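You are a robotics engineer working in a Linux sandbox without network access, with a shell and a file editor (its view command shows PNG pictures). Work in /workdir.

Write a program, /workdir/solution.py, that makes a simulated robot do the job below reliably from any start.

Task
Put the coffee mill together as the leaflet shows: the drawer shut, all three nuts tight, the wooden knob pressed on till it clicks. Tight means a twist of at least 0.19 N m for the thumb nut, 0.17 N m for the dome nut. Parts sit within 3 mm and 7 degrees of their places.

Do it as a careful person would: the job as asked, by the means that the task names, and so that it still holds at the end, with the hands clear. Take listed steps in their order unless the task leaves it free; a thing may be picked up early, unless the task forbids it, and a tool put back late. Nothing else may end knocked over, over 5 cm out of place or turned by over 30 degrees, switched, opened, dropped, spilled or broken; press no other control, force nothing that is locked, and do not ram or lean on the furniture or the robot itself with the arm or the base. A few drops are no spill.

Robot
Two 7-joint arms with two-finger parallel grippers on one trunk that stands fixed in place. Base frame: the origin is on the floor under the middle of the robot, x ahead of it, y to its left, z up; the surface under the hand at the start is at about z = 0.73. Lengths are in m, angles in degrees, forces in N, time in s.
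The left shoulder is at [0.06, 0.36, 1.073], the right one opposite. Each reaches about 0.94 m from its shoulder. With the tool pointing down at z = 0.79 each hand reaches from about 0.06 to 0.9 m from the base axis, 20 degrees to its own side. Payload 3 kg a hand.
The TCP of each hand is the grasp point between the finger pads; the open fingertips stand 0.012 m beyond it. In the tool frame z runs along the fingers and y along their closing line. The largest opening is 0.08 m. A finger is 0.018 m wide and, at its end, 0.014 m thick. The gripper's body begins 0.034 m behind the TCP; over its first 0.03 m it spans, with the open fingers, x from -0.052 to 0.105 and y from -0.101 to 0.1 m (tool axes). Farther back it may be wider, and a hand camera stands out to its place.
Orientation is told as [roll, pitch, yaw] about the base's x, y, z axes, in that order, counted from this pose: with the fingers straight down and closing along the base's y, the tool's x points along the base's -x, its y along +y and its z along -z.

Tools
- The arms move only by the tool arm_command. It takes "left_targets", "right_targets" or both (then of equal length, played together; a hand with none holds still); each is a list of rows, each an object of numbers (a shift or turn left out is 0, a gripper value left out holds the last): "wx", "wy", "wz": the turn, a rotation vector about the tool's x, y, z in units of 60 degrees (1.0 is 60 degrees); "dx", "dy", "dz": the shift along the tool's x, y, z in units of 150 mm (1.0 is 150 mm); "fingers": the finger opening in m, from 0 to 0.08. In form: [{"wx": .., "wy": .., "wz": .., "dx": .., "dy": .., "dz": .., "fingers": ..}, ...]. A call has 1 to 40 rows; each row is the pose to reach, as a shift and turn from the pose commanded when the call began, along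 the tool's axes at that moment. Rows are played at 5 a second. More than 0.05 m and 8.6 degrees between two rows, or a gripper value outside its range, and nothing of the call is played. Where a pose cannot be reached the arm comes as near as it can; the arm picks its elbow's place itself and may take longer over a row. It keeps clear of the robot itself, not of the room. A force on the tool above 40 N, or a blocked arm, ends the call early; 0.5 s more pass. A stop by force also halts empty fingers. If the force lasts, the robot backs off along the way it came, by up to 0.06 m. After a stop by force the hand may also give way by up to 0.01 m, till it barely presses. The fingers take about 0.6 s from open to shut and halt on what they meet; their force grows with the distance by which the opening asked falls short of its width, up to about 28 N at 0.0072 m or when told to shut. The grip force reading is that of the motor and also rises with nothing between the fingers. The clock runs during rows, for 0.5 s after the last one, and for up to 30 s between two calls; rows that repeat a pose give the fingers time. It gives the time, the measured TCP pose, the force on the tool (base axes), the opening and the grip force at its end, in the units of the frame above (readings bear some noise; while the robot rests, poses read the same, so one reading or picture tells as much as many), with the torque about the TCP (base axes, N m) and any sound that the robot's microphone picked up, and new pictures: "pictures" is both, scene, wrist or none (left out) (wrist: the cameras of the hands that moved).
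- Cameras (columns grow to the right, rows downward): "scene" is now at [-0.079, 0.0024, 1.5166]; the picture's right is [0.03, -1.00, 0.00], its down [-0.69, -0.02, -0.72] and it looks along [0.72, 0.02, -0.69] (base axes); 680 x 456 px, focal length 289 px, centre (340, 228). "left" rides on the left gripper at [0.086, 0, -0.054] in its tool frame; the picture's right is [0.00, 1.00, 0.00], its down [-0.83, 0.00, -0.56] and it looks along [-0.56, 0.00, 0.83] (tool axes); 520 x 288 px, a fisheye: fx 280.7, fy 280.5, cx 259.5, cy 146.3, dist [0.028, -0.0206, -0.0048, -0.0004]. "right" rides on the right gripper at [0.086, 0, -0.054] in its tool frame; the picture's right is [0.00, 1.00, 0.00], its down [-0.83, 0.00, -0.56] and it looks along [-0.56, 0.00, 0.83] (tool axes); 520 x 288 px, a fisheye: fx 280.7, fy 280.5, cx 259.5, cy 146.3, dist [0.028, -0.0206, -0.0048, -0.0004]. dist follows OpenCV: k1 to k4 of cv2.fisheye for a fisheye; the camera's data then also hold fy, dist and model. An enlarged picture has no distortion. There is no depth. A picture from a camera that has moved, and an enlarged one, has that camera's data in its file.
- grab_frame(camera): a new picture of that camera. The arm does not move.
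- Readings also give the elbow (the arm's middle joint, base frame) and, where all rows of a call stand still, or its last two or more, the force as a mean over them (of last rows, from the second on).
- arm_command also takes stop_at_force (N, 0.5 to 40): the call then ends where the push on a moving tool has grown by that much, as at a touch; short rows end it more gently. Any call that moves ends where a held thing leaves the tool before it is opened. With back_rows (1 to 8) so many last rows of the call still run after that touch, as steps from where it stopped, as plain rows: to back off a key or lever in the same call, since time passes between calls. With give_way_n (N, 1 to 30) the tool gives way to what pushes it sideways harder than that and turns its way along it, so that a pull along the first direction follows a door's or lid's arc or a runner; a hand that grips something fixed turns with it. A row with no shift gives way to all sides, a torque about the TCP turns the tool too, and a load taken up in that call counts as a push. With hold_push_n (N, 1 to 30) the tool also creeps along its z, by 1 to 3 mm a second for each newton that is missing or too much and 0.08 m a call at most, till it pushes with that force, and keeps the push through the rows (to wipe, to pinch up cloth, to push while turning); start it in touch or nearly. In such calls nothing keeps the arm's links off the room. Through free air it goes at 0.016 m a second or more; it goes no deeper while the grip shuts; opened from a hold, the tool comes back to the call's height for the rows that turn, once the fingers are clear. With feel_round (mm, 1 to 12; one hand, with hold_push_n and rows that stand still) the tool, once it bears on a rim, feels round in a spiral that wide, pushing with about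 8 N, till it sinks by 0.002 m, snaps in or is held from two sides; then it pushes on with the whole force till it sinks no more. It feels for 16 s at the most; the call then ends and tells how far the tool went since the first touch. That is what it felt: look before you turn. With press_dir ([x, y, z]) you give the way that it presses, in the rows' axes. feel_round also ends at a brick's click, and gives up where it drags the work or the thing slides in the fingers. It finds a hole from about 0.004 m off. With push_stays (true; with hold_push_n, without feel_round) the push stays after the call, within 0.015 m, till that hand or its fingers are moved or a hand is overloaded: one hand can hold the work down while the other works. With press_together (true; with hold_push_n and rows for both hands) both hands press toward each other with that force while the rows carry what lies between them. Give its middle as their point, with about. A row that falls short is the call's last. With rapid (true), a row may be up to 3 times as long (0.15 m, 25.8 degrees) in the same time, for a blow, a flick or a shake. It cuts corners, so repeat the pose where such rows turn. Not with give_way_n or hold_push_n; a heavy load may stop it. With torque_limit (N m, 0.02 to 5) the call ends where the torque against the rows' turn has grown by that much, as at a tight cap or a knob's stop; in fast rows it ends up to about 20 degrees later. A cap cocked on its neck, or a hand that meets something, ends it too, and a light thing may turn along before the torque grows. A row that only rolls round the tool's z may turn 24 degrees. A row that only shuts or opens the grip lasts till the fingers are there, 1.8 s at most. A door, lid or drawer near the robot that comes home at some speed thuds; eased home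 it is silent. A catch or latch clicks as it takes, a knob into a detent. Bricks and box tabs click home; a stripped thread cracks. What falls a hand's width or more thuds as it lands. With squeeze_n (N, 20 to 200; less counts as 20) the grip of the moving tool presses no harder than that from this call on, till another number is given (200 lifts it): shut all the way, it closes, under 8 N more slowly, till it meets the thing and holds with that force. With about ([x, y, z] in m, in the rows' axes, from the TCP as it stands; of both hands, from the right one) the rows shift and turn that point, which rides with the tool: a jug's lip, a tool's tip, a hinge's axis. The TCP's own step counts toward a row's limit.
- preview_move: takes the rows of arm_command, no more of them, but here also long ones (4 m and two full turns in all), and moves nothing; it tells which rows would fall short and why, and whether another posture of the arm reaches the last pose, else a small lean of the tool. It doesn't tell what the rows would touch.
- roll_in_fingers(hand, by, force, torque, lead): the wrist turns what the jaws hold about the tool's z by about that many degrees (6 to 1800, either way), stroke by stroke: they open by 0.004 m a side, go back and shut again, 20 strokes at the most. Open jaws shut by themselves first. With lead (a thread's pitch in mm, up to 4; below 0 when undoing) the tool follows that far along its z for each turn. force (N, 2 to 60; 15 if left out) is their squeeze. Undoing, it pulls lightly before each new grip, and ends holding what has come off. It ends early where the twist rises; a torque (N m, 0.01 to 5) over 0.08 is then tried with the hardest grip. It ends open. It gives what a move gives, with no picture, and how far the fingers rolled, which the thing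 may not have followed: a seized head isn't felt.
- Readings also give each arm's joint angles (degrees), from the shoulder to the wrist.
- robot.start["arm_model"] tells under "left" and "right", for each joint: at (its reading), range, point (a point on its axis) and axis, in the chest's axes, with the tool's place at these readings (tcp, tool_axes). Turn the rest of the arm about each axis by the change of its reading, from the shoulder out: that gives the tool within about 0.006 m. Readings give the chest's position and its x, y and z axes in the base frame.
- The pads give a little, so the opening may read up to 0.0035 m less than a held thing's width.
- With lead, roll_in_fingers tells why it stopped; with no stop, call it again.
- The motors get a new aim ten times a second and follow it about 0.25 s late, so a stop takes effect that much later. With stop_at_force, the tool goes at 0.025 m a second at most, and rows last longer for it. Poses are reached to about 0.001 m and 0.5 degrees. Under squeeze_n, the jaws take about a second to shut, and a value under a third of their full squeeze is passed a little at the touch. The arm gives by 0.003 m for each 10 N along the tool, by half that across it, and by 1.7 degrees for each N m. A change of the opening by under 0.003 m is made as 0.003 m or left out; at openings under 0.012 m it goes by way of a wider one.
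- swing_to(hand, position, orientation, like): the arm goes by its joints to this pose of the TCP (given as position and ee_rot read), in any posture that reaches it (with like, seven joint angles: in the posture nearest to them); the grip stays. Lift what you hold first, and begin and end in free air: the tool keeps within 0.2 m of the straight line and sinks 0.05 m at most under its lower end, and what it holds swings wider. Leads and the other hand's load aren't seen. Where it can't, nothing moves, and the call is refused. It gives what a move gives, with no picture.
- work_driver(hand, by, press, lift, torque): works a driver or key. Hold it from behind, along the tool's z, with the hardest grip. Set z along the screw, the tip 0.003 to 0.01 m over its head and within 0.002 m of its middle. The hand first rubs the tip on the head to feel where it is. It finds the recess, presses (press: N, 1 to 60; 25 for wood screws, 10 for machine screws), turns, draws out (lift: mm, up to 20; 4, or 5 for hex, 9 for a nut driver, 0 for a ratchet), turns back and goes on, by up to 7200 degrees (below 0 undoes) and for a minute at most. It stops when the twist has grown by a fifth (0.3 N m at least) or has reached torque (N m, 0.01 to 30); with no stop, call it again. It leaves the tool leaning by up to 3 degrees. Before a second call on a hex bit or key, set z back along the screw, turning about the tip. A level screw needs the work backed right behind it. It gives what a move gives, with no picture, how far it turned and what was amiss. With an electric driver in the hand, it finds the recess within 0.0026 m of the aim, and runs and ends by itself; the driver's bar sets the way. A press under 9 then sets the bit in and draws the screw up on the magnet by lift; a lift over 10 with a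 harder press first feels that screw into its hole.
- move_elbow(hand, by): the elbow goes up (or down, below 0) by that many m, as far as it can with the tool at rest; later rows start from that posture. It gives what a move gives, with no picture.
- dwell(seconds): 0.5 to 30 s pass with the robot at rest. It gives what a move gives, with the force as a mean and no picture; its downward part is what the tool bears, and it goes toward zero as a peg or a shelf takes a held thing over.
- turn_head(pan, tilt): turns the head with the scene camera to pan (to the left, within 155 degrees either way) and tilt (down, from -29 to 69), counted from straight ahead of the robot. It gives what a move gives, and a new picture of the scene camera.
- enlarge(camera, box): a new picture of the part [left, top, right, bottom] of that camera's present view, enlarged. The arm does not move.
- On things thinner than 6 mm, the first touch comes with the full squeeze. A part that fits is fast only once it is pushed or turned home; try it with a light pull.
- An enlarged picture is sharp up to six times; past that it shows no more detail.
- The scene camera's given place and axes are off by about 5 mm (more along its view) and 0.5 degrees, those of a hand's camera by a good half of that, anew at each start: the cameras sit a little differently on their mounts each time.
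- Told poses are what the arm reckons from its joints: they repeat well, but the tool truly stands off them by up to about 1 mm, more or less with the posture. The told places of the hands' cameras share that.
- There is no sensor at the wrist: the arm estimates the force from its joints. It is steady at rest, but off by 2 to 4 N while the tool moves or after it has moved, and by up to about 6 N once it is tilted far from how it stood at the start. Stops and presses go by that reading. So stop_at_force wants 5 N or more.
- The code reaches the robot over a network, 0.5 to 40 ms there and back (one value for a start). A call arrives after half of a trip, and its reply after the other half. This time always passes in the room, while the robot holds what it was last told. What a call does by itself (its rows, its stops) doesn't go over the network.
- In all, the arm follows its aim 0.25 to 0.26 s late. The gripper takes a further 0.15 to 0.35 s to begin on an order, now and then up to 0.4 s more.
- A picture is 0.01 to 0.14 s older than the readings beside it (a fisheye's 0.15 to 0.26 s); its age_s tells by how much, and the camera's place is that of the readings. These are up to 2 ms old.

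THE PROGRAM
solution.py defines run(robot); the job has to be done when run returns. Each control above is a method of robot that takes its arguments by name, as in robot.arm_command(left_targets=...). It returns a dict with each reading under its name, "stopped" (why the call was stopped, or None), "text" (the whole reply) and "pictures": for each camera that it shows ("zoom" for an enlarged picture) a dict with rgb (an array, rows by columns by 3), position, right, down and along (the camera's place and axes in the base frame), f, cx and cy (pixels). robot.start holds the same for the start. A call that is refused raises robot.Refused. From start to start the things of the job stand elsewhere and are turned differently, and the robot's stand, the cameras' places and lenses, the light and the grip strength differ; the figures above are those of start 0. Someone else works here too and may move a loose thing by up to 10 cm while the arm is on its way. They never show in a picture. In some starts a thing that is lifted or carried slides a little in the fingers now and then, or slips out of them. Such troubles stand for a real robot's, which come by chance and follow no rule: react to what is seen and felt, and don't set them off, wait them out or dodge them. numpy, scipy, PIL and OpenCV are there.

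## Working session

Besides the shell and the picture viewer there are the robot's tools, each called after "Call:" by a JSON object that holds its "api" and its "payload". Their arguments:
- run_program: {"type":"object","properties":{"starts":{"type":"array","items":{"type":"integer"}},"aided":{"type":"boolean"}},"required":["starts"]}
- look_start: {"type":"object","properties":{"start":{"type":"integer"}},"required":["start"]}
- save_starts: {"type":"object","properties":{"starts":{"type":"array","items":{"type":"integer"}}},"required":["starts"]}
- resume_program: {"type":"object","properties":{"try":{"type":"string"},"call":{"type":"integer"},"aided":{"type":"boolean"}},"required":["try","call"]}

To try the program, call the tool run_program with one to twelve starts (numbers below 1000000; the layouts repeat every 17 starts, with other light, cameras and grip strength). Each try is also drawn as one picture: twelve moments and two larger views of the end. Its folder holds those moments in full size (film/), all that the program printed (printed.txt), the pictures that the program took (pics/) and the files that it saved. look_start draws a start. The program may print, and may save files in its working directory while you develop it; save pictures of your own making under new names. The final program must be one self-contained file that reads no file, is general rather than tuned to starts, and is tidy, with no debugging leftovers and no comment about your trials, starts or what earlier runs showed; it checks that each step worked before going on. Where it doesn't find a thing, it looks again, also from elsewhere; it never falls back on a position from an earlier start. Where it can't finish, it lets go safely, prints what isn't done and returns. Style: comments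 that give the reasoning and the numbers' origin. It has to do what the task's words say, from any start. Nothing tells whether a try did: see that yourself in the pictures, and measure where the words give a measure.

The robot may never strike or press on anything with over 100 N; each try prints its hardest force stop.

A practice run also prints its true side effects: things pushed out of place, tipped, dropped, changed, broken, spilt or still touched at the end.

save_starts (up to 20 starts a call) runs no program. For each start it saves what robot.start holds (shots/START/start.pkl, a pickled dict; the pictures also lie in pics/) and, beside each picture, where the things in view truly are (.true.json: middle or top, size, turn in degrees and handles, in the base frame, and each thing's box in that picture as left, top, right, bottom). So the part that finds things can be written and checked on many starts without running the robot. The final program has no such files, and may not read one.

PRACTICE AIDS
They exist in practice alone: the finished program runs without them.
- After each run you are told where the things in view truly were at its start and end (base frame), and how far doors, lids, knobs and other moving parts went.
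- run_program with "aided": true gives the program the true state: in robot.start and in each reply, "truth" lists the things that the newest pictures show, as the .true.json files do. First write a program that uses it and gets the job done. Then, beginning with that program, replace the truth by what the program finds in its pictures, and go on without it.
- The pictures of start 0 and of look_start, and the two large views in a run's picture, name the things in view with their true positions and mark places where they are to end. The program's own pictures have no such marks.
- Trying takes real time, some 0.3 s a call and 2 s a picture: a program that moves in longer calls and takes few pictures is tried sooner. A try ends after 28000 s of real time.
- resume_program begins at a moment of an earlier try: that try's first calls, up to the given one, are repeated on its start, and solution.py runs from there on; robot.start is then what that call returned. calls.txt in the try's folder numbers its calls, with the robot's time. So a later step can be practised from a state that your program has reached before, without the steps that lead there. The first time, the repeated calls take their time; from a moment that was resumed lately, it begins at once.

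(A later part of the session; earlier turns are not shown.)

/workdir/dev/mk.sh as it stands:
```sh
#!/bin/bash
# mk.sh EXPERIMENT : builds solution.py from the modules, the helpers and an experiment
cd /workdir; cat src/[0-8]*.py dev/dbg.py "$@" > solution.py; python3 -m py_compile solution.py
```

```bash
cd /workdir; cat src/85_steps.py
```

```text
# --------------------------------------------------------- the leaflet's steps

ARM_TOP, PIN_TOP = 8.3, 26.3  # mm over the crank's underside


class Job(Fitter):
    def get_ready(self):
        """Finds the parts, and how the two cameras sit on the hands."""
        bench = self.bench
        plans = self.survey()
        for hand, part in (self.left, bench.drawer), (self.right, bench.ring_burr):
            if part.lost:
                raise Astray(part)
            if hand.eye is hand.told_eye:
                self.use(hand)
                mount = self.calibrate(hand, part)
                for plan in plans[hand]:
                    plan.remount(mount)
        bench.confirm(sum(plans.values(), []), 6)
        if any(part.lost for part in bench.parts):
            self.survey()

    def place_case(self):
        bench, case, drawer = self.bench, self.bench.case, self.bench.drawer
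        if not drawer.held:
            for part in case, drawer:
                if part.lost:
                    raise Astray(part)
            bench.site = bench.site or bench.choose_site(self.hands)
            for part in bench.standing(case, drawer):
                if bench.in_the_way(part, bench.site, self.hands):
                    self.relay(part, self.hands)
            # There is seldom room to put the drawer aside, so the left hand keeps it meanwhile.
            self.take(drawer, self.grip_for(drawer, self.left))
        if case.lost:
            raise Astray(case)
        grips = find_grips(self.right, case, case.pose, bench.things(case), fitting=False)
        if not grips:
            raise Trouble("the case is out of reach")
        self.take(case, grips[0])
        self.set_down(self.right, bench.site)

    def insert_drawer(self):
        """The drawer has 0.6 mm of play a side, so it goes in with its left corner first."""
        case, drawer, hand = self.bench.case, self.bench.drawer, self.left

        def corner(x, y, yaw=0, z=12.5):  # the hand's pose that puts that corner here, 2.5 mm off the floor
            return hand.bearing(self.seat(x, y, z, yaw) @ Pose([-114.1 * MM, -54.35 * MM, 0]))

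        if not drawer.held:
            self.take(drawer, self.grip_for(drawer, hand))
        drawer.goal = Pose(np.array(DRAWER_SEAT) * MM)
        self.use(hand)
        self.measure(hand, case, [corner(54, 54, z=142), corner(4, 54, z=122)])
        self.bench.travel(hand, corner(-90, 52, -4), rest=LOOK_REST)
        self.check_load(hand)
        hand.go(corner(-69, 52, -4), stride=8 * MM, rest=1)
        for way in (-60.8, 52, -4), (-60.3, 56.2, -4), (-58, 56, -0.5), (-46, 54.35):
            hand.go(corner(*way), stride=3 * MM, stop_at_force=8)
        # The case slides at 3 N, less than the arm can feel, so the camera tells whether the drawer caught.
        hand.go(rest=LOOK_REST)
        view, spread = hand.look(self.seat(-65, 0, 50).p, 0.09), (2, 2, 0.5, 0, 0, 2)
        stayed = fit_shape([view], CASE, case.pose, spread, 3)
        pushed = best_fit([view], CASE, [self.seat(0, 0, 0, yaw) for yaw in range(-8, 9, 2)],
                          grid(np.arange(6, 21), np.arange(-4, 5), [0]) * MM @ case.pose.R.T, spread)
        if pushed.sure and pushed.support[0] > stayed.support[0] + 0.1 and flat(pushed.pose.p - case.pose.p) > 5 * MM:
            hand.go(corner(-90, 54.35), stride=8 * MM)
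            case.pose = pushed.pose
            raise Trouble("the drawer caught on the case")
        hand.go(corner(4, 54.35), stride=5 * MM, stop_at_force=8)
        hand.go(corner(4, 54.35, z=10))
        drawer.rest_on(case, hand.unload().pose)
        hand.set_fingers(hand.grip.hold.opening, 4)
        hand.go(hand.aim @ Pose(40 * MM * UP))

    def shut_drawer(self):
        """Pushes the drawer home by its knob, which stands 24.5 mm before its origin."""
        case, drawer, hand = self.bench.case, self.bench.drawer, self.left
        if not drawer.base:
            self.insert_drawer()
        self.use(hand)
        for _ in range(3):
            pose = self.find_in_mill(hand, drawer, 60)
            if not pose:
                raise Astray(drawer)
            drawer.pose = pose
            x = drawer.place.p[0] / MM
            if x > DRAWER_SEAT[0] - 1.5:
                return
            self.bench.travel(hand, self.before_drawer(x - 50, 78), fingers=0.0)
            hand.go(self.before_drawer(x - 50, 38), rest=2)
            hand.go(self.before_drawer(-102, 38), stride=5 * MM, stop_at_force=8)
            hand.go(self.before_drawer(-130, 38), self.before_drawer(-130, 130), fingers=WIDE)
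            drawer.place = drawer.goal
        raise Trouble("the drawer does not shut")

    def sharpen_eyes(self):
        """The case is larger and plainer than the parts that the cameras were first set by."""
        for hand in self.hands:
            self.use(hand)
            self.calibrate(hand, self.bench.case)

    def fit_burr(self, part, *heights):
        hand = self.right
        self.install(hand, part, self.find_case, lambda: self.facing(hand, 30, *(self.seat(0, 0, z).p for z in heights)))
        self.inspect(hand, part)

    def fit_hopper(self):
        hand, hopper = self.left, self.bench.hopper

        def locate(hand):
            over = self.seat(0, 0, HOPPER_SEAT + 160, 45) @ stance([0, 0, 0], 0, hopper.leans[0])
            self.measure(hand, self.bench.case, self.abreast(hand, over, 70 * MM))

        def way():  # the ears fit either way round
            yaw = min((45, 225), key=lambda yaw: abs(wrap(hand.bearing(self.seat(0, 0, 0, yaw)).yaw)))
            return [self.seat(0, 0, z, yaw) for z in (SPINDLE_TIP, STUD_TIP, HOPPER_SEAT)]

        self.install(hand, hopper, locate, way)
        hand.go(hand.aim.raised(30 * MM), rest=LOOK_REST)
        self.inspect(hand, hopper)

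    def fit_thumb_nut(self, nut, stud, turner):
        """The nuts stand on the left, so the left hand sets both on; only the right one can turn the far one."""
        case = self.bench.case
        # The strokes swing the hand 45 degrees either way from facing the spindle, clear of the hopper.
        yaw = case.pose.yaw + heading(-np.array(stud)) + 45

        def locate(hand):
            tip = self.seat(*stud, STUD_TIP).p
            self.measure(hand, case, self.both_sides(hand, tip, TABLE + 0.15, yaw), reach=3, focus=(tip, 0.04))

        def way():  # it drops 5 mm over the stud, and the thread takes it the last 6
            return self.facing(self.left, yaw, *(self.seat(*stud, z).p for z in (STUD_TIP, NUT_SEAT + 6)))

        def gauge():  # at 0.35 N m the whole mill follows the nut; the camera tells its turn to 0.5 degrees
            guesses = [case.pose.swung(-angle * UP, self.seat(*stud, 0).p) for angle in range(0, 81, 2)]
            fit = best_fit([self.sight(turner, case)], CASE, guesses, np.zeros((1, 3)), (1, 1, 0, 0, 0, 2))
            if not fit.sure:
                return np.nan
            case.pose = fit.pose
            return -case.pose.yaw / 1.5

        if not nut.base:
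            self.install(self.left, nut, locate, way)
        self.use(turner)
        locate(turner)
        self.screw_down(turner, nut, self.seat(*stud, NUT_SEAT).p, yaw, gauge)
        self.inspect(turner, nut)

    def fit_on_spindle(self, part, z):
        hand, hopper = self.right, self.bench.hopper

        def way():
            points = [self.on_spindle(height) for height in (SPINDLE_TIP, SHOULDER, z)]
            if z < BRIDGE_TOP:  # the bush draws the spindle along into the hopper's bore
                points[2:] = [hopper.pose.at(UP * (height - HOPPER_SEAT) * MM) for height in (BRIDGE_TOP, z)]
            return self.facing(hand, 30, *points)

        self.install(hand, part, self.find_spindle, way)
        self.inspect(hand, part)

    def on_pin(self, z):
        """A point of the crank's pin, z mm over the crank's underside."""
        return self.bench.crank.pose.at(np.array([0, -CRANK_THROW, z]) * MM)

    def find_crank(self, hand):
        """Measures the crank, and its pin from close by."""
        crank, pin = self.bench.crank, self.on_pin(ARM_TOP)
        level = self.hover(hand, pin, self.seat(0, 0, CRANK_SEAT + PIN_TOP + 30).p[2])
        stations = [stance([*pin[:2], level], crank.pose.yaw + yaw) for yaw in (150, 30)]
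        wide, close = self.sights_in_mill(hand, crank, stations, (pin, 28 * MM))
        fit = best_fit(wide, CRANK, hanging(self.seat(0, 0, CRANK_SEAT)), grid([-2, 0, 2], [-2, 0, 2], [0]) * MM, (2,) * 6)
        fit = fit_shape(wide + close, CRANK, fit.pose, (2,) * 6, 2)
        if not fit.sure or np.linalg.norm(fit.pose.p - self.seat(0, 0, CRANK_SEAT + 1).p) > 4 * MM:
            raise Astray(crank)
        crank.pose = fit.pose

    def fit_crank(self):
        """The crank goes on whichever way the spindle's square happens to face, and is then turned to the right."""
        case, cone, crank, hand = self.bench.case, self.bench.cone_burr, self.bench.crank, self.right

        def locate(hand):
            views, spread = self.find_spindle(hand, case.pose.yaw + 90), (0.3, 0.3, 0.5, 0, 0, 20)
            fits = [fit_shape(views, SQUARE, upright(cone.pose.p, yaw), spread, 0.8) for yaw in range(0, 90, 10)]
            cone.pose = fit_shape(views, SQUARE, max(fits, key=lambda fit: sum(fit.support)).pose, spread, 0.8).pose

        def way():
            yaw = case.pose.yaw + wrap(cone.pose.yaw - case.pose.yaw, 90)
            return [upright(self.on_spindle(z), yaw) for z in (SPINDLE_TIP, SQUARE_TOP, CRANK_SEAT)]

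        if not crank.base:
            self.put(hand, crank, locate, way)
            home = self.seat(0, 0, CRANK_SEAT)
            hand.go(*[hand.aim.swung(UP * angle, home.p) for angle in np.linspace(0, wrap(home.yaw - hand.load.yaw), 16)])
            self.let_go(hand)
            crank.rest_on(case, crank.pose)
        self.use(hand)
        self.find_crank(hand)

    def fit_dome_nut(self):
        """The spindle turns freely, so the right hand stops the crank while the left one turns the nut.

        It does not grip it: held a degree askew, the crank would stall the nut short of its seat.
        """
        bench, nut, crank, left, right = self.bench, self.bench.dome_nut, self.bench.crank, self.left, self.right

        def gauge():  # the twist reaches the resting right hand as a push across the crank
            return -np.dot(right.read("mean force"), crank.pose.R[:, 0]) * CRANK_THROW * MM / TIGHT

        def astride(yaw, x):  # leaning far out leaves the left hand room; the pads span the crank's droop
            return self.seat(0, 0, CRANK_SEAT, yaw) @ stance(np.array([x, 4 - CRANK_THROW, -2]) * MM, 90, 60)

        if not nut.base:  # it drops over the spindle's tip, and the thread takes it the last 5 mm
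            self.install(right, nut, self.find_spindle,
                         lambda: self.facing(right, 30, self.on_spindle(SPINDLE_TIP), self.on_spindle(DOME_SEAT + 5)))
        self.use(right)
        self.find_crank(right)
        bench.travel(right, astride(crank.place.yaw, 0) @ Pose(40 * MM * UP), fingers=30 * MM)
        try:
            if not right.go(astride(crank.place.yaw, 0), stride=5 * MM, stop_at_force=10):
                raise Trouble("the right hand did not get astride the crank")
            right.go(*[astride(yaw, 9) for yaw in np.linspace(crank.place.yaw, 0, 10)], rest=2)
            crank.pose = self.seat(0, 0, CRANK_SEAT)
            yaw = crank.pose.yaw - 45
            self.measure(left, nut, [stance(nut.pose.p + 0.05 * UP, yaw - back) for back in (90, 0)], WIDE, reach=3, rise=3)
            self.screw_down(left, nut, np.array([*nut.pose.p[:2], self.seat(0, 0, DOME_SEAT).p[2]]), yaw, gauge)
        finally:
            right.go(right.aim @ Pose([0, 4 * MM, 0]), right.aim @ Pose([0, 4 * MM, 50 * MM]), stride=10 * MM)
        bench.travel(left, stance(nut.pose.p + [-0.03, 0.2, 0.09], -90))
        self.use(right)
        self.find_crank(right)
        if crank.pose.tilt > 4:
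            raise Trouble("the dome nut does not hold the crank level")
        nut.pose = upright(crank.pose.at(ARM_TOP * MM * UP))
        self.inspect(right, nut)

    def fit_knob(self):
        bench, knob, hand = self.bench, self.bench.knob, self.right
        yaw = bench.crank.pose.yaw + 90
        if not knob.base:  # it slides on freely till close over the crank's arm
            self.link.sounds = ""
            self.put(hand, knob, self.find_crank, lambda: self.facing(hand, yaw, self.on_pin(PIN_TOP), self.on_pin(ARM_TOP + 4)))
            knob.rest_on(bench.case, hand.load)
        elif "snap" not in self.link.sounds:
            self.use(hand)
            self.find_crank(hand)
            knob.pose = upright(self.on_pin(ARM_TOP + 1), yaw)
            self.take(knob, Grip(hand, knob.holds[0], Pose(knob.holds[0].point)), lift=0)
        if hand.part:
            self.press_knob()
        self.use(hand)
        self.inspect(hand, knob)

    def press_knob(self):
        left, right = self.left, self.right
        # The pin stands 19 mm out over the case's foot, so the left hand keeps the mill from tipping.
        rest = self.seat(0, 58, CASE_TOP + 15) @ stance([0, 0, 0], -90, 35)
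        start = right.aim
        try:
            self.bench.travel(left, rest.raised(15 * MM), fingers=0.0)
            left.go(rest.raised(-2 * MM), stride=3 * MM, stop_at_force=8)
            for force in range(6, 31, 4):  # a push fit takes 5 to 25 N
                if "snap" not in self.link.sounds:
                    right.go(rest=8, hold_push_n=force)
            right.go(start.raised(right.aim.p[2] - start.p[2]), stride=2 * MM, rest=1)  # the crank turns under the push
        finally:
            if right.part:
                self.let_go(right)
            left.go(left.aim.raised(45 * MM), stride=10 * MM)
        self.bench.knob.pose = upright(self.on_pin(ARM_TOP))
        if "snap" not in self.link.sounds:
            raise Trouble("the knob did not click")

    def steps(self):
        """(what it does, the part that it finishes, how, with what)"""
        bench, (near, far) = self.bench, self.bench.thumb_nuts
        return [("finding the parts", None, self.get_ready),
                ("setting up the case", bench.case, self.place_case),
                ("shutting the drawer in the case", bench.drawer, self.shut_drawer),
                ("checking the cameras", None, self.sharpen_eyes),
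                ("fitting the ring burr", bench.ring_burr, self.fit_burr, bench.ring_burr, CASE_TOP + 1, RING_SEAT),
                ("fitting the cone burr", bench.cone_burr, self.fit_burr, bench.cone_burr, RING_TOP + 1, RING_SEAT + 2, CONE_SEAT),
                ("fitting the hopper", bench.hopper, self.fit_hopper),
                ("tightening the near thumb nut", near, self.fit_thumb_nut, near, STUDS["near"], self.left),
                ("tightening the far thumb nut", far, self.fit_thumb_nut, far, STUDS["far"], self.right),
                ("fitting the brass bush", bench.bush, self.fit_on_spindle, bench.bush, BUSH_SEAT),
                ("fitting the setting ring", bench.setting_ring, self.fit_on_spindle, bench.setting_ring, SETTING_SEAT),
                ("fitting the steel collar", bench.collar, self.fit_on_spindle, bench.collar, COLLAR_SEAT),
                ("fitting the crank", bench.crank, self.fit_crank),
                ("tightening the dome nut", bench.dome_nut, self.fit_dome_nut),
                ("pressing the knob on", bench.knob, self.fit_knob),
                ("checking that the drawer is still shut", None, self.shut_drawer)]

    def lift_hands(self):
        for hand in self.hands:
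            if not hand.part:
                hand.set_fingers(max(hand.gap, NUT_OPENING), 3)
            hand.go(hand.aim.raised(30 * MM), stride=10 * MM)
            if not hand.reaches(hand.pose, FULL_STRETCH):  # a straight arm follows no rows but those that bend it
                hand.go(hand.pose.shifted(40 * MM * unit(hand.shoulder - hand.wrist(hand.pose))))

    def recover(self, trouble):
        """Sets down what the hands hold, except the drawer, and looks for a part that has gone astray."""
        self.lift_hands()
        for hand in self.hands:
            if hand.part not in (None, self.bench.drawer):
                self.put_back(hand)
        if isinstance(trouble, Astray):
            self.search(trouble.part)

    def attempt(self, step, *arguments):
        """Does a step, up to eight times over."""
        trouble = None
        for _ in range(8):
            try:
                if trouble:
                    print(f"Trying again: {trouble}.")
                    self.recover(trouble)
                return step(*arguments)
            except Trouble as error:
                trouble = error
        raise trouble

    def withdraw(self):
        """Sets down what the hands still hold, and takes them clear of the work."""
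        for hand in self.hands:
            if hand.part:
                self.put_back(hand)
        for hand in self.hands:
            self.bench.park(hand)
```

```bash
cd /workdir; sed -n 275,300p src/60_bench.py; dev/mk.sh dev/x20.py; wc solution.py; cat dev/lg.sh dev/off.py; ls runs | tail -20
```

```text
        spots = grid(np.arange(0.57, 0.78, 0.02), np.arange(-0.38, 0.381, 0.02), [TABLE])
        # A long part is set square to the robot, which is how its holds are easiest to reach.
        yaws = part.pose.yaw + np.array([0, 40, -40]) if part.shape.round else [0.0]
        for spot in sorted(spots, key=lambda spot: flat(spot - part.pose.p)):
            for pose in (upright(spot, yaw) for yaw in yaws):
                held = pose @ grip.pose
                if (pose.at(part.shape.hull)[:, 0].min() > TABLE_FRONT + 0.025 and grip.hand.reaches(held)
                        and apart(part.shape, pose, things) > 35 * MM
                        and hand_room(grip.hand, [held, held.raised(0.03)], hand_points(grip.hold.opening), others) > 0.01
                        and any(len(find_grips(hand, part, pose, things)) > 3 * part.shape.round for hand in takers)):
                    return pose
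        return None

    def ways_up(self, part, hand):
        """The ways for a hand to raise a fallen part by a quarter turn or so, as (lean, grip, pose).

        The hand ends leaning far, so the part is set down at the table's edge, with the hand out over the floor.
        """
        shape, things, hold = part.shape, self.things(part), part.holds[0]
        points, on_its_head = hand_points(hold.opening), part.pose.tilt > 135
        tops = np.arange(0, 180, 30) if on_its_head else [heading(part.pose.R[:, 2])]
        taken = things + ([] if self.case.done or not self.site else self.mill_at(self.site, part))
        for top, side, lean in grid(tops, [1, -1], FAR_LEANS):
            there = off_the_table(stance(part.pose.at(part.waist), top + 180 * (side < 0), lean))
            if (not hand.reaches(there, FULL_STRETCH) or shape.distance(part.pose.local(there.at(HAND_BODY))) < 0
                    or hand_room(hand, [there, there.raised(0.03)], points, things) < 4 * MM):
  2181  13277 113238 solution.py
#!/bin/bash
# lg.sh RUN_START FROM_STEP FIRST LAST [WIDTH]: a compact piece of a log
sed -n "/^#$2 /,\$p" /workdir/runs/$1/printed.txt | grep -v '^ *$' | grep -v elbow | sed -e 's/ r\[-\?0.0, -\?0.0, / y/; s/ d\[[^]]*\]//; s/ stopped in row/ row/; s/(\(left\|right\) hand)//' | awk '{k=$2 substr($3,1,5)} $1 ~ /^fit/ && k==p {next} {p=k; print}' | sed -n "$3,$4p" | cut -c1-${5:-190}
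# offline: the modules and helpers with a fake robot
import sys,glob,pickle,types
exec(''.join(open(f).read() for f in sorted(glob.glob('/workdir/src/[0-9]*.py')))+open('/workdir/dev/dbg.py').read())
import json
def fake(start):
    r=types.SimpleNamespace(); r.start=pickle.load(open(f'/workdir/shots/{start}/start.pkl','rb'))
    T={}
    for f in glob.glob(f'/workdir/shots/{start}/pics/*.true.json')+glob.glob(f'/workdir/shots/{start}/*.true.json'):
        d=json.load(open(f)); d=d if isinstance(d,list) else d.get('things',d)
        for t in d: T[(t['name'],tuple(t['centre']))]=t
    r.start['truth']=list(T.values()); return r
def state(run,k):
    st=pickle.load(open(f'/workdir/runs/{run}/state_{k}.pkl','rb')); B=Bench()
    for i,(p,(a,b,c,d)) in enumerate(zip(B.parts,st['parts'])):
        p.place,p.held,p.base,p.done=upk(a),b,B.case if c else None,d; p.lost=a is None
        if 'more' in st: p.lost,p.goal=st['more'][i][0],upk(st['more'][i][1])
    return st,B
def pic(run,n,st,side=1,screens=()):
    f=f'/workdir/runs/{run}/pics/{n:03d}_zoom.json'; j=json.load(open(f)); j['rgb']=cv2.imread(f[:-4]+'png')[...,::-1].copy()
    return View(j,told_camera(j)@upk(st['hands'][side][5]).inverse()@upk(st['hands'][side][0]),screens)
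def show(rows,name='sheet',cols=4,size=400):
    ims=[]
    for v,items,tag in rows:
        im=(255*(v.rgb/255.)**0.7).astype(np.uint8).copy()
        for sh,po in items:
            _,px,n=v.outline(sh,po)
            for p in px: cv2.circle(im,tuple(np.round(p*16).astype(int)),12,(0,255,255),-1,cv2.LINE_AA,4)
        im=cv2.resize(im[::-1,::-1,::-1].copy(),(size,size),interpolation=cv2.INTER_AREA); cv2.putText(im,tag,(4,14),0,0.45,(0,255,255),1); ims.append(im)
    while len(ims)%cols: ims.append(0*ims[0])
    cv2.imwrite(f'/workdir/pics/{name}.png',np.vstack([np.hstack(ims[i:i+cols]) for i in range(0,len(ims),cols)]))
BYNAME={v:[sh for sh in SHAPES.values() if NAMES[id(sh)]==v][0] for v in set(NAMES.values())}
def rec(run,n):
    png,cam,f,c,scr,gap,hp=pickle.load(open(f'/workdir/runs/{run}/r{n:04d}.pkl','rb'))
    v=View({'rgb':cv2.imdecode(png,1),'f':f,'cx':c[0],'cy':c[1]},upk(cam),[(BYNAME[a],upk(b)) for a,b in scr if a]+[(gripper_shape(gap),upk(hp))]); v.hand=upk(hp); v.n=n
    return v
def recs(run): return sorted(int(os.path.basename(f)[1:5]) for f in glob.glob(f'/workdir/runs/{run}/r[0-9]*.pkl'))
030_start1
030_start12
030_start15
031_start15
032_start15
033_start0
033_start1
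033_start12
033_start2
033_start3
033_start4
034_start12
035_start12
036_start12
037_start12
038_start12
039_start0
040_start12
040_start3
041_start3
```

Call:
{"api": "resume_program", "payload": {"try": "040_start3", "call": 728, "aided": true}}

```text
start 3: the program ran to its end; ended at 1773 s after 251 calls; force stops 0; side effects: none; picture: runs/042_start3/film.png
truly, at the start (base frame, m): mill case middle [0.776, -0.028, 0.78], turned -107.0 degrees; mill drawer middle [0.671, 0.177, 0.753], turned -86.0 degrees; ring burr middle [0.633, -0.186, 0.742], turned -76.0 degrees; cone burr middle [0.599, -0.295, 0.787], turned -102.0 degrees; copper hopper middle [0.821, 0.211, 0.753], turned -76.0 degrees; brass bush middle [0.711, -0.175, 0.736], turned -94.0 degrees; setting ring middle [0.71, -0.275, 0.734], turned -95.0 degrees; steel collar middle [0.565, -0.221, 0.735], turned -122.0 degrees; crank middle [0.795, -0.213, 0.743], turned -94.0 degrees; thumb nut middle [0.613, 0.286, 0.741], turned -89.0 degrees; thumb nut middle [0.702, 0.339, 0.741], turned -82.0 degrees; dome nut middle [0.773, -0.402, 0.741], turned -115.0 degrees; wooden knob middle [0.887, -0.171, 0.75], turned -86.0 degrees; leaflet middle [1.019, 0.025, 0.863], turned -92.0 degrees; black plug middle [0.778, 0.486, 0.736], turned -90.0 degrees
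truly, at the end (base frame, m): mill case middle [0.645, 0.027, 0.78], turned -108.0 degrees; mill drawer middle [0.624, 0.033, 0.763], turned -108.0 degrees; ring burr middle [0.645, 0.026, 0.811], turned -95.0 degrees; cone burr middle [0.645, 0.025, 0.85], turned -114.0 degrees; copper hopper middle [0.646, 0.026, 0.838], turned 117.0 degrees; brass bush middle [0.645, 0.025, 0.864], turned -108.0 degrees; setting ring middle [0.645, 0.025, 0.874], turned -99.0 degrees; steel collar middle [0.645, 0.024, 0.883], turned -137.0 degrees; crank middle [0.632, -0.019, 0.9], turned -107.0 degrees; thumb nut middle [0.677, -0.036, 0.831], turned 79.0 degrees; thumb nut middle [0.613, 0.09, 0.831], turned -89.0 degrees; dome nut middle [0.645, 0.024, 0.908], turned 60.0 degrees; wooden knob middle [0.619, -0.064, 0.915], turned -43.0 degrees; black lead middle [0.656, 0.534, 0.732]; black plug middle [0.778, 0.486, 0.736], turned -90.0 degrees; leaflet middle [1.019, 0.025, 0.863], turned -92.0 degrees
1.14 r[0.0, 0.0, 0.0]) d[0.25, 0.2, 0.95] sup[0.91]
  taken gap 0.0258 41.5
  load[33] wooden knob seen d [-0.41, -0.02, 1.15] [0.21, -0.8, 0.58] [0.98, 0.96] across 0.86   gap 0.0258
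  lowered wooden knob: 0.08 above, F [-2.3, 1.9, 0.1]
  fit[34] case (645.14,27.36,729.24 r[0.0, 0.0, -17.54]) d[0.3, 0.74, -0.01] sup[0.94, 0.76]
  fit[35] case (645.14,27.36,729.24 r[0.0, 0.0, -17.54]) d[0.31, 0.74, -0.01] sup[0.94, 0.76]
  fit[36] crank (645.57,24.98,887.98 r[1.0, 0.56, -17.55]) d[0.42, -0.38, 0.24] sup[0.71, 0.83]
  fit[37] crank (645.51,24.99,887.85 r[0.86, 0.63, -17.5]) d[-0.05, 0.01, -0.12] sup[0.71, 0.82, 0.74, 0.74]
  take wooden knob right t1711 (770.54,-180.60,760.00 r[0.0, 0.0, 29.17])
  fit[38] knob (769.95,-180.40,729.88 r[0.0, 0.0, 0.06]) d[0.41, 0.19, -0.12] sup[0.77, 0.81]
  fit[39] knob (769.95,-180.40,729.88 r[0.0, 0.0, 0.06]) d[-0.59, 0.19, -0.12] sup[0.77, 0.81]
  fit[40] knob (769.35,-180.82,730.80 r[0.0, 0.0, 0.06]) d[-0.6, -0.41, 0.92] sup[0.9]
  taken gap 0.0259 40.7
  fit[41] case (644.76,27.04,729.00 r[0.0, 0.0, -17.71]) d[-0.38, -0.32, -0.24] sup[0.92]
  load[42] wooden knob seen d [-0.66, -0.15, 0.31] [-0.1, -0.53, 0.0] [0.86, 0.8] across 0.42   gap 0.0259
  lowered wooden knob: -2.38 above, F [-2.3, 1.0, -0.7]
  STOP r t1759 (618.00,-64.70,924.90 r[-0.2, -0.4, 72.3]) F[-2.3, -0.7, 5.6] T[-0.36, -0.17, 0.2] gap 0.0259 41.3 
  KEY t1761.1 call 972 heard snap
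  STOP r t1761 (618.40,-65.10,924.00 r[-0.1, -0.6, 72.4]) F[-3.1, -1.6, 9.6] T[-0.3, -0.11, 0.2] gap 0.0259 40.9 
  fit[43] knob (618.71,-65.43,895.54 r[0.0, 0.0, -0.0]) d[0.95, -2.17, 0.78] sup[0.74]
   T copper hopper [0.646, 0.026, 0.838] yaw 207.0 tilt 0 [0.815, 0.862]
   T ring burr [0.645, 0.026, 0.811] yaw -5.0 tilt 0 [0.799, 0.823]
   T brass bush [0.645, 0.025, 0.864] yaw -18.0 tilt 1 [0.857, 0.87]
   T setting ring [0.645, 0.025, 0.874] yaw -9.0 tilt 1 [0.87, 0.878]
   T cone burr [0.645, 0.025, 0.85] yaw -24.0 tilt 1 [0.793, 0.908]
   T steel collar [0.645, 0.024, 0.883] yaw -47.0 tilt 1 [0.878, 0.888]
   T crank [0.632, -0.019, 0.9] yaw -17.0 tilt 1 [0.886, 0.915]
   T mill drawer [0.624, 0.033, 0.763] yaw -18.0 tilt 0 [0.74, 0.786]
   T thumb nut [0.677, -0.036, 0.831] yaw 169.0 tilt 0 [0.82, 0.842]
   T thumb nut [0.613, 0.09, 0.831] yaw 1.0 tilt 0 [0.82, 0.842]
   T dome nut [0.645, 0.024, 0.908] yaw 150.0 tilt 1 [0.896, 0.92]
   T mill case [0.645, 0.027, 0.78] yaw -18.0 tilt 0 [0.73, 0.831]
   T wooden knob [0.619, -0.064, 0.915] yaw 47.0 tilt 1 [0.894, 0.935]
```

```bash
cd /workdir; cut -c1-220 runs/042_start3/printed.txt | grep -v '^ *$' | head -120
```

```text
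RING tip ends at call 746
   T crank [0.634, -0.019, 0.894] yaw -14.0 tilt 11 [0.871, 0.917]
   T cone burr [0.645, 0.026, 0.85] yaw -14.0 tilt 1 [0.793, 0.907]
   T mill case [0.645, 0.027, 0.78] yaw -18.0 tilt 0 [0.73, 0.831]
   T dome nut [0.773, -0.402, 0.741] yaw -25.0 tilt 0 [0.73, 0.753]
  elbow right [0.3, -0.28, 1.28] -> [0.29, -0.26, 1.28] 1.1s
  fit[1] case (644.73,27.07,729.28 r[0.0, 0.0, -17.59]) d[-1.23, -0.58, 0.05] sup[0.7, 1.0]
  fit[2] case (644.73,27.07,729.28 r[0.0, 0.0, -17.59]) d[-0.23, -0.58, 0.05] sup[0.7, 1.0]
  fit[3] cone (645.32,24.76,793.16 r[0.0, 0.0, -8.83]) d[-0.42, -1.32, 0.87] sup[0.92, 0.95]
  fit[4] cone (643.94,28.08,791.87 r[0.0, 0.0, -8.83]) d[-0.8, 1.0, -0.41] sup[0.72, 0.49]
  take dome nut right t1323 (774.59,-400.64,745.00 r[0.0, 0.0, 26.75])
  fit[5] dome (773.21,-402.53,730.10 r[0.0, 0.0, -0.0]) d[0.62, 0.1, 0.1] sup[0.88, 0.82]
  fit[6] dome (773.21,-402.53,730.10 r[0.0, 0.0, -0.0]) d[-1.38, -1.9, 0.1] sup[0.88, 0.82]
  fit[7] dome (774.39,-401.82,728.68 r[0.0, 0.0, -0.0]) d[1.18, 0.71, -1.42] sup[0.9]
  taken gap 0.0238 41.1
  fit[8] case (644.50,27.17,729.28 r[0.0, 0.0, -17.66]) d[-0.24, 0.09, -0.0] sup[0.99]
  load[9] dome nut seen d [1.48, -0.02, -0.29] [0.23, -1.77, 0.01] [0.95, 0.97] across 0.87   gap 0.0238
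  lowered dome nut: -0.36 above, F [-3.0, 1.2, 1.7]
  fit[10] case (644.74,27.83,729.29 r[0.0, 0.0, -17.73]) d[0.01, -1.25, 0.01] sup[0.7, 0.96]
  fit[11] case (644.73,27.78,729.30 r[0.0, 0.0, -17.76]) d[-0.0, 0.71, 0.02] sup[0.71, 0.97]
  fit[12] crank (645.33,26.30,888.95 r[10.69, 0.45, -13.53]) d[0.64, 0.69, -0.65] sup[0.64, 0.77]
  fit[13] crank (645.22,26.34,888.77 r[10.5, 0.38, -13.46]) d[-0.11, 0.05, -0.18] sup[0.65, 0.73, 0.71, 0.67]
  fit[14] dome (644.83,24.72,901.33 r[0.0, 0.0, 2.62]) d[-0.48, -0.74, -0.34] sup[0.91, 0.84]
  fit[15] dome (644.83,24.72,901.33 r[0.0, 0.0, 2.62]) d[-0.48, -0.74, -0.34] sup[0.92, 0.84]
  fit[16] dome (645.13,24.58,901.34 r[0.0, 0.0, 0.0]) d[0.3, -0.14, 0.04] sup[0.84]
  fit[17] dome (644.94,24.20,900.72 r[0.0, 0.0, 0.0]) d[0.11, -0.51, -0.58] sup[0.79]
  fit[18] dome (644.88,24.31,899.99 r[0.0, 0.0, 0.0]) d[0.05, -0.4, -0.3] sup[0.84]
  fit[19] dome (644.69,24.11,899.20 r[0.0, 0.0, 0.0]) d[-0.14, -0.61, -0.1] sup[0.88]
  fit[20] dome (644.73,24.17,898.47 r[0.0, 0.0, 0.0]) d[-0.1, -0.55, -0.33] sup[0.86]
  fit[21] dome (644.90,24.17,897.69 r[0.0, 0.0, 0.0]) d[0.07, -0.55, -0.11] sup[0.81]
  gauge 0.19 yaw -63 gap 31.0 Tz 0.13 nut 3 z 0.897 case -18.0 [-0.68, -0.61, -3.22] crank -17.0 tilt 6 1
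  roll 80.0 None
  gauge 0.38 yaw -63 gap 31.2 Tz -0.01 nut -75 z 0.897 case -18.0 [-1.22, -0.71, -3.43] crank -17.0 tilt 5 1
  roll 80.0 None
  gauge 0.08 yaw -63 gap 31.0 Tz 0.22 nut -156 z 0.897 case -18.0 [-0.43, -0.73, -3.65] crank -18.0 tilt 4 1
  roll 80.0 None
  gauge 0.23 yaw -63 gap 31.5 Tz 0.17 nut 124 z 0.897 case -18.0 [-0.76, -0.47, -3.61] crank -17.0 tilt 4 1
  roll 80.0 None
  gauge 0.30 yaw -63 gap 31.4 Tz 0.14 nut 45 z 0.896 case -18.0 [-0.92, -0.43, -3.35] crank -17.0 tilt 3 1
  roll 80.0 None
  gauge 0.37 yaw -63 gap 31.0 Tz 0.3 nut -36 z 0.896 case -18.0 [-1.06, -0.31, -3.05] crank -17.0 tilt 2 1
  roll 80.0 None
  gauge 0.40 yaw -63 gap 31.5 Tz 0.02 nut -115 z 0.896 case -18.0 [-1.19, -0.47, -2.8] crank -17.0 tilt 1 1
  roll 80.0 None
  gauge 0.54 yaw -63 gap 30.9 Tz 0.08 nut 175 z 0.896 case -18.0 [-1.28, 0.43, -2.77] crank -17.0 tilt 1 1
  roll 80.0 None
  gauge 0.42 yaw -63 gap 31.2 Tz -0.02 nut 148 z 0.896 case -18.0 [-1.08, 0.07, -2.87] crank -17.0 tilt 1 1
  roll 39.0 the twist at the wrist rose to the torque asked for
  gauge 0.27 yaw -63 gap 30.9 Tz 0.21 nut 145 z 0.896 case -18.0 [-0.98, -0.85, -2.13] crank -16.0 tilt 1 1
  gauge 0.28 yaw -63 gap 24.0 Tz 0.21 nut 144 z 0.896 case -18.0 [-0.99, -0.81, -2.12] crank -16.0 tilt 1 1
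  gauge 1.20 yaw -66 gap 24.0 Tz 0.01 nut 141 z 0.896 case -18.0 [-3.12, 0.04, -2.56] crank -19.0 tilt 1 1
  gauge 1.18 yaw -73 gap 23.8 Tz 0.09 nut 141 z 0.896 case -18.0 [-3.08, 0.01, -3.28] crank -19.0 tilt 2 2
  gauge 0.76 yaw -82 gap 23.7 Tz 0.22 nut 141 z 0.896 case -18.0 [-2.05, -0.2, -2.52] crank -18.0 tilt 2 2
  gauge 1.78 yaw -94 gap 23.7 Tz 0.41 nut 131 z 0.896 case -18.0 [-4.68, -0.12, -1.66] crank -19.0 tilt 2 2
  extra 0
  gauge 0.28 yaw -63 gap 23.7 Tz 0.04 nut 133 z 0.896 case -18.0 [-0.72, 0.03, -1.89] crank -18.0 tilt 1 1
  gauge 1.33 yaw -66 gap 23.7 Tz 0.31 nut 130 z 0.896 case -18.0 [-3.48, -0.03, -2.11] crank -20.0 tilt 1 1
  gauge 1.48 yaw -72 gap 23.7 Tz 0.17 nut 124 z 0.896 case -18.0 [-3.97, -0.29, -2.24] crank -19.0 tilt 1 1
  gauge 1.45 yaw -81 gap 23.7 Tz 0.54 nut 115 z 0.896 case -18.0 [-3.85, -0.22, -2.2] crank -19.0 tilt 1 1
  gauge 1.56 yaw -94 gap 23.7 Tz 0.26 nut 103 z 0.896 case -18.0 [-4.16, -0.26, -2.32] crank -20.0 tilt 1 1
  gauge 1.75 yaw -112 gap 23.7 Tz 0.44 nut 86 z 0.896 case -18.0 [-4.6, -0.07, -1.93] crank -19.0 tilt 1 1
  extra 1
  gauge 0.18 yaw -63 gap 24.2 Tz -0.02 nut 87 z 0.896 case -18.0 [-0.48, 0.0, -2.25] crank -18.0 tilt 1 1
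  gauge 1.00 yaw -66 gap 24.2 Tz 0.51 nut 85 z 0.896 case -18.0 [-2.54, 0.2, -2.68] crank -19.0 tilt 1 1
  gauge 0.30 yaw -73 gap 23.7 Tz 0.17 nut 87 z 0.896 case -18.0 [-0.95, -0.48, -2.43] crank -18.0 tilt 2 2
  gauge 1.33 yaw -81 gap 23.7 Tz 0.45 nut 85 z 0.896 case -18.0 [-3.37, 0.36, -1.82] crank -20.0 tilt 2 2
  gauge 1.57 yaw -94 gap 23.7 Tz 0.31 nut 74 z 0.896 case -18.0 [-3.93, 0.51, -1.7] crank -20.0 tilt 2 2
  gauge 1.78 yaw -112 gap 23.7 Tz 0.37 nut 57 z 0.896 case -18.0 [-4.55, 0.33, -1.52] crank -20.0 tilt 2 2
  gauge 0.10 yaw -63 gap 30.7 Tz 0.18 nut 59 z 0.896 case -18.0 [-0.13, 0.41, -1.6] crank -18.0 tilt 1 1
  fit[22] case (645.02,27.18,729.28 r[0.0, 0.0, -17.55]) d[-0.71, 0.4, -0.02] sup[0.92, 0.74]
  fit[23] case (644.85,27.21,729.26 r[0.0, 0.0, -17.74]) d[0.12, -0.57, -0.04] sup[0.76, 0.8]
  fit[24] crank (645.40,24.90,887.87 r[0.99, 0.59, -17.55]) d[0.38, -0.28, 0.09] sup[0.69, 0.84]
  fit[25] crank (645.37,24.88,887.81 r[0.91, 0.68, -17.54]) d[-0.03, -0.02, -0.06] sup[0.69, 0.84, 0.74, 0.72]
  fit[26] dome (645.42,24.72,896.11 r[0.0, 0.0, 0.0]) d[0.0, 0.0, 0.0] sup[0.0]
  elbow right [0.22, -0.17, 1.28] -> [0.23, -0.18, 1.28] 1.0s
  fit[27] case (644.84,26.61,729.25 r[0.0, 0.0, -17.58]) d[-0.19, -0.57, -0.03] sup[0.67, 1.0]
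  fit[28] case (644.84,26.61,729.25 r[0.0, 0.0, -17.58]) d[-0.18, -0.57, -0.03] sup[0.67, 1.0]
  fit[29] dome (645.42,24.02,896.49 r[0.0, 0.0, 2.81]) d[-0.01, -0.27, -1.14] sup[0.8, 0.88]
== state 13 call 894 t 1651.5 cpu 16
RING pin ends at call 918
   T crank [0.631, -0.019, 0.901] yaw -18.0 tilt 1 [0.887, 0.915]
   T cone burr [0.645, 0.025, 0.85] yaw -24.0 tilt 1 [0.793, 0.907]
   T mill case [0.645, 0.027, 0.78] yaw -18.0 tilt 0 [0.73, 0.831]
   T dome nut [0.645, 0.024, 0.908] yaw 149.0 tilt 1 [0.896, 0.92]
  take wooden knob right t1671 (887.68,-172.32,760.00 r[0.0, 35.0, 162.78])
  fit[30] knob (887.16,-170.81,730.18 r[0.0, 0.0, 0.0]) d[1.47, 0.51, 0.18] sup[0.79, 0.81]
  fit[31] knob (887.16,-170.81,730.18 r[0.0, 0.0, -0.0]) d[-0.53, 1.5, 0.18] sup[0.78, 0.8]
  fit[32] knob (887.41,-170.61,731.14 r[0.0, 0.0, 0.0]) d[0.25, 0.2, 0.95] sup[0.91]
  taken gap 0.0258 41.5
  load[33] wooden knob seen d [-0.41, -0.02, 1.15] [0.21, -0.8, 0.58] [0.98, 0.96] across 0.86   gap 0.0258
  lowered wooden knob: 0.08 above, F [-2.3, 1.9, 0.1]
  fit[34] case (645.14,27.36,729.24 r[0.0, 0.0, -17.54]) d[0.3, 0.74, -0.01] sup[0.94, 0.76]
  fit[35] case (645.14,27.36,729.24 r[0.0, 0.0, -17.54]) d[0.31, 0.74, -0.01] sup[0.94, 0.76]
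  fit[36] crank (645.57,24.98,887.98 r[1.0, 0.56, -17.55]) d[0.42, -0.38, 0.24] sup[0.71, 0.83]
  fit[37] crank (645.51,24.99,887.85 r[0.86, 0.63, -17.5]) d[-0.05, 0.01, -0.12] sup[0.71, 0.82, 0.74, 0.74]
  take wooden knob right t1711 (770.54,-180.60,760.00 r[0.0, 0.0, 29.17])
  fit[38] knob (769.95,-180.40,729.88 r[0.0, 0.0, 0.06]) d[0.41, 0.19, -0.12] sup[0.77, 0.81]
  fit[39] knob (769.95,-180.40,729.88 r[0.0, 0.0, 0.06]) d[-0.59, 0.19, -0.12] sup[0.77, 0.81]
  fit[40] knob (769.35,-180.82,730.80 r[0.0, 0.0, 0.06]) d[-0.6, -0.41, 0.92] sup[0.9]
  taken gap 0.0259 40.7
  fit[41] case (644.76,27.04,729.00 r[0.0, 0.0, -17.71]) d[-0.38, -0.32, -0.24] sup[0.92]
  load[42] wooden knob seen d [-0.66, -0.15, 0.31] [-0.1, -0.53, 0.0] [0.86, 0.8] across 0.42   gap 0.0259
  lowered wooden knob: -2.38 above, F [-2.3, 1.0, -0.7]
  STOP r t1759 (618.00,-64.70,924.90 r[-0.2, -0.4, 72.3]) F[-2.3, -0.7, 5.6] T[-0.36, -0.17, 0.2] gap 0.0259 41.3 
  KEY t1761.1 call 972 heard snap
  STOP r t1761 (618.40,-65.10,924.00 r[-0.1, -0.6, 72.4]) F[-3.1, -1.6, 9.6] T[-0.3, -0.11, 0.2] gap 0.0259 40.9 
  fit[43] knob (618.71,-65.43,895.54 r[0.0, 0.0, -0.0]) d[0.95, -2.17, 0.78] sup[0.74]
   T copper hopper [0.646, 0.026, 0.838] yaw 207.0 tilt 0 [0.815, 0.862]
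   T ring burr [0.645, 0.026, 0.811] yaw -5.0 tilt 0 [0.799, 0.823]
   T brass bush [0.645, 0.025, 0.864] yaw -18.0 tilt 1 [0.857, 0.87]
   T setting ring [0.645, 0.025, 0.874] yaw -9.0 tilt 1 [0.87, 0.878]
   T cone burr [0.645, 0.025, 0.85] yaw -24.0 tilt 1 [0.793, 0.908]
   T steel collar [0.645, 0.024, 0.883] yaw -47.0 tilt 1 [0.878, 0.888]
   T crank [0.632, -0.019, 0.9] yaw -17.0 tilt 1 [0.886, 0.915]
   T mill drawer [0.624, 0.033, 0.763] yaw -18.0 tilt 0 [0.74, 0.786]
   T thumb nut [0.677, -0.036, 0.831] yaw 169.0 tilt 0 [0.82, 0.842]
   T thumb nut [0.613, 0.09, 0.831] yaw 1.0 tilt 0 [0.82, 0.842]
   T dome nut [0.645, 0.024, 0.908] yaw 150.0 tilt 1 [0.896, 0.92]
   T mill case [0.645, 0.027, 0.78] yaw -18.0 tilt 0 [0.73, 0.831]
   T wooden knob [0.619, -0.064, 0.915] yaw 47.0 tilt 1 [0.894, 0.935]
```

Call:
{"api": "resume_program", "payload": {"try": "040_start12", "call": 803, "aided": true}}

```text
start 12: the program ran to its end; ended at 1937 s after 229 calls; force stops 1, the hardest at 40 N; side effects: none; picture: runs/043_start12/film.png
truly, at the start (base frame, m): mill case middle [0.773, -0.026, 0.78], turned -87.0 degrees; mill drawer middle [0.636, 0.144, 0.753], turned -77.0 degrees; ring burr middle [0.584, -0.113, 0.742], turned -103.0 degrees; cone burr middle [0.623, -0.258, 0.787], turned -102.0 degrees; copper hopper middle [0.808, 0.236, 0.753], turned -80.0 degrees; brass bush middle [0.821, -0.134, 0.736], turned -98.0 degrees; setting ring middle [0.635, -0.183, 0.734], turned -89.0 degrees; steel collar middle [0.7, -0.311, 0.735], turned -73.0 degrees; crank middle [0.88, -0.117, 0.743], turned -90.0 degrees; thumb nut middle [0.703, 0.359, 0.741], turned -129.0 degrees; thumb nut middle [0.694, 0.279, 0.741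], turned -88.0 degrees; dome nut middle [0.806, -0.259, 0.741], turned -113.0 degrees; wooden knob middle [0.796, -0.191, 0.75], turned -88.0 degrees
truly, at the end (base frame, m): mill case middle [0.649, 0.055, 0.78], turned -101.0 degrees; mill drawer middle [0.628, 0.06, 0.763], turned -100.0 degrees; ring burr middle [0.649, 0.055, 0.811], turned -108.0 degrees; cone burr middle [0.649, 0.054, 0.85], turned -107.0 degrees; copper hopper middle [0.649, 0.055, 0.838], turned 125.0 degrees; setting ring middle [0.649, 0.053, 0.874], turned -86.0 degrees; steel collar middle [0.649, 0.053, 0.883], turned -41.0 degrees; crank middle [0.641, 0.008, 0.9], turned -100.0 degrees; thumb nut middle [0.689, -0.003, 0.831], turned 52.0 degrees; thumb nut middle [0.609, 0.114, 0.831], turned -95.0 degrees; dome nut middle [0.649, 0.052, 0.908], turned 65.0 degrees; wooden knob middle [0.632, -0.038, 0.914], turned -36.0 degrees; black lead middle [0.656, 0.534, 0.732]; black plug middle [0.778, 0.486, 0.736], turned -90.0 degrees; leaflet middle [1.06, -0.089, 0.863], turned -77.0 degrees
[31] case (648.89,55.49,729.14 r[0.0, 0.0, -10.56]) d[-0.9, -0.77, 0.08] sup[0.94, 0.9]
  fit[32] case (648.88,55.47,729.14 r[0.0, 0.0, -10.57]) d[0.09, 0.22, 0.09] sup[0.94, 0.9]
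  fit[33] crank (648.49,53.31,887.38 r[1.05, 0.84, -10.4]) d[-0.39, -0.16, -0.26] sup[0.63, 0.69]
  fit[34] crank (649.09,53.24,888.01 r[1.39, -0.61, -10.37]) d[0.59, -0.07, 0.63] sup[0.6, 0.67, 0.72, 0.77]
  take wooden knob right t1879 (796.51,-191.23,760.00 r[0.0, 0.0, 27.91])
  fit[35] knob (796.18,-190.64,729.53 r[0.0, 0.0, -0.0]) d[0.67, 0.59, -0.47] sup[0.75, 0.82]
  fit[36] knob (796.18,-190.63,729.54 r[0.0, 0.0, -0.0]) d[-0.34, 0.59, -0.46] sup[0.75, 0.83]
  fit[37] knob (795.63,-190.93,730.34 r[0.0, 0.0, -0.0]) d[-0.55, -0.29, 0.81] sup[0.87]
  taken gap 0.0258 44.6
  fit[38] case (648.94,55.74,728.96 r[0.0, 0.0, -10.44]) d[0.05, 0.27, -0.17] sup[0.94]
  load[39] wooden knob seen d [-0.82, 0.32, 0.98] [0.35, -1.21, 0.03] [0.78, 0.78] across 0.50   gap 0.0258
  lowered wooden knob: -0.53 above, F [-0.2, 0.6, 3.0]
  STOP l t1921 (660.00,112.30,829.80 r[0.2, -35.1, -100.4]) F[1.3, -0.4, 0.8] T[-0.09, 0.05, -0.1] gap 0.0 35.0 stopped in row 6 (left hand): the force on the tool changed by as much as was asked; the commanded pose now lies on the row's line
  STOP r t1923 (632.60,-38.40,924.50 r[0.6, 0.0, 79.6]) F[-1.5, -1.0, 6.1] T[-0.07, -0.05, 0.25] gap 0.0258 44.8 
  KEY t1925.0 call 1025 heard snap
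  STOP r t1925 (632.90,-38.80,923.30 r[0.4, 0.0, 79.5]) F[-2.0, -2.1, 9.1] T[-0.15, -0.31, 0.17] gap 0.0258 44.7 
  fit[40] knob (631.95,-39.88,894.92 r[0.0, 0.0, -0.0]) d[-0.41, -2.08, 0.85] sup[0.72]
   T dome nut [0.649, 0.052, 0.908] yaw 155.0 tilt 2 [0.896, 0.92]
   T crank [0.641, 0.008, 0.9] yaw -10.0 tilt 2 [0.885, 0.915]
   T brass bush [0.649, 0.054, 0.864] yaw 80.0 tilt 2 [0.857, 0.871]
   T thumb nut [0.689, -0.003, 0.831] yaw 142.0 tilt 0 [0.82, 0.842]
   T thumb nut [0.609, 0.114, 0.831] yaw -5.0 tilt 0 [0.82, 0.842]
   T setting ring [0.649, 0.053, 0.874] yaw 4.0 tilt 2 [0.87, 0.879]
   T steel collar [0.649, 0.053, 0.883] yaw 49.0 tilt 2 [0.878, 0.888]
   T cone burr [0.649, 0.054, 0.85] yaw -17.0 tilt 2 [0.793, 0.908]
   T mill drawer [0.628, 0.06, 0.763] yaw -10.0 tilt 0 [0.74, 0.786]
   T copper hopper [0.649, 0.055, 0.838] yaw 215.0 tilt 0 [0.815, 0.862]
   T wooden knob [0.632, -0.038, 0.914] yaw 54.0 tilt 2 [0.893, 0.935]
   T ring burr [0.649, 0.055, 0.811] yaw -18.0 tilt 0 [0.799, 0.823]
   T mill case [0.649, 0.055, 0.78] yaw -11.0 tilt 0 [0.73, 0.831]
```

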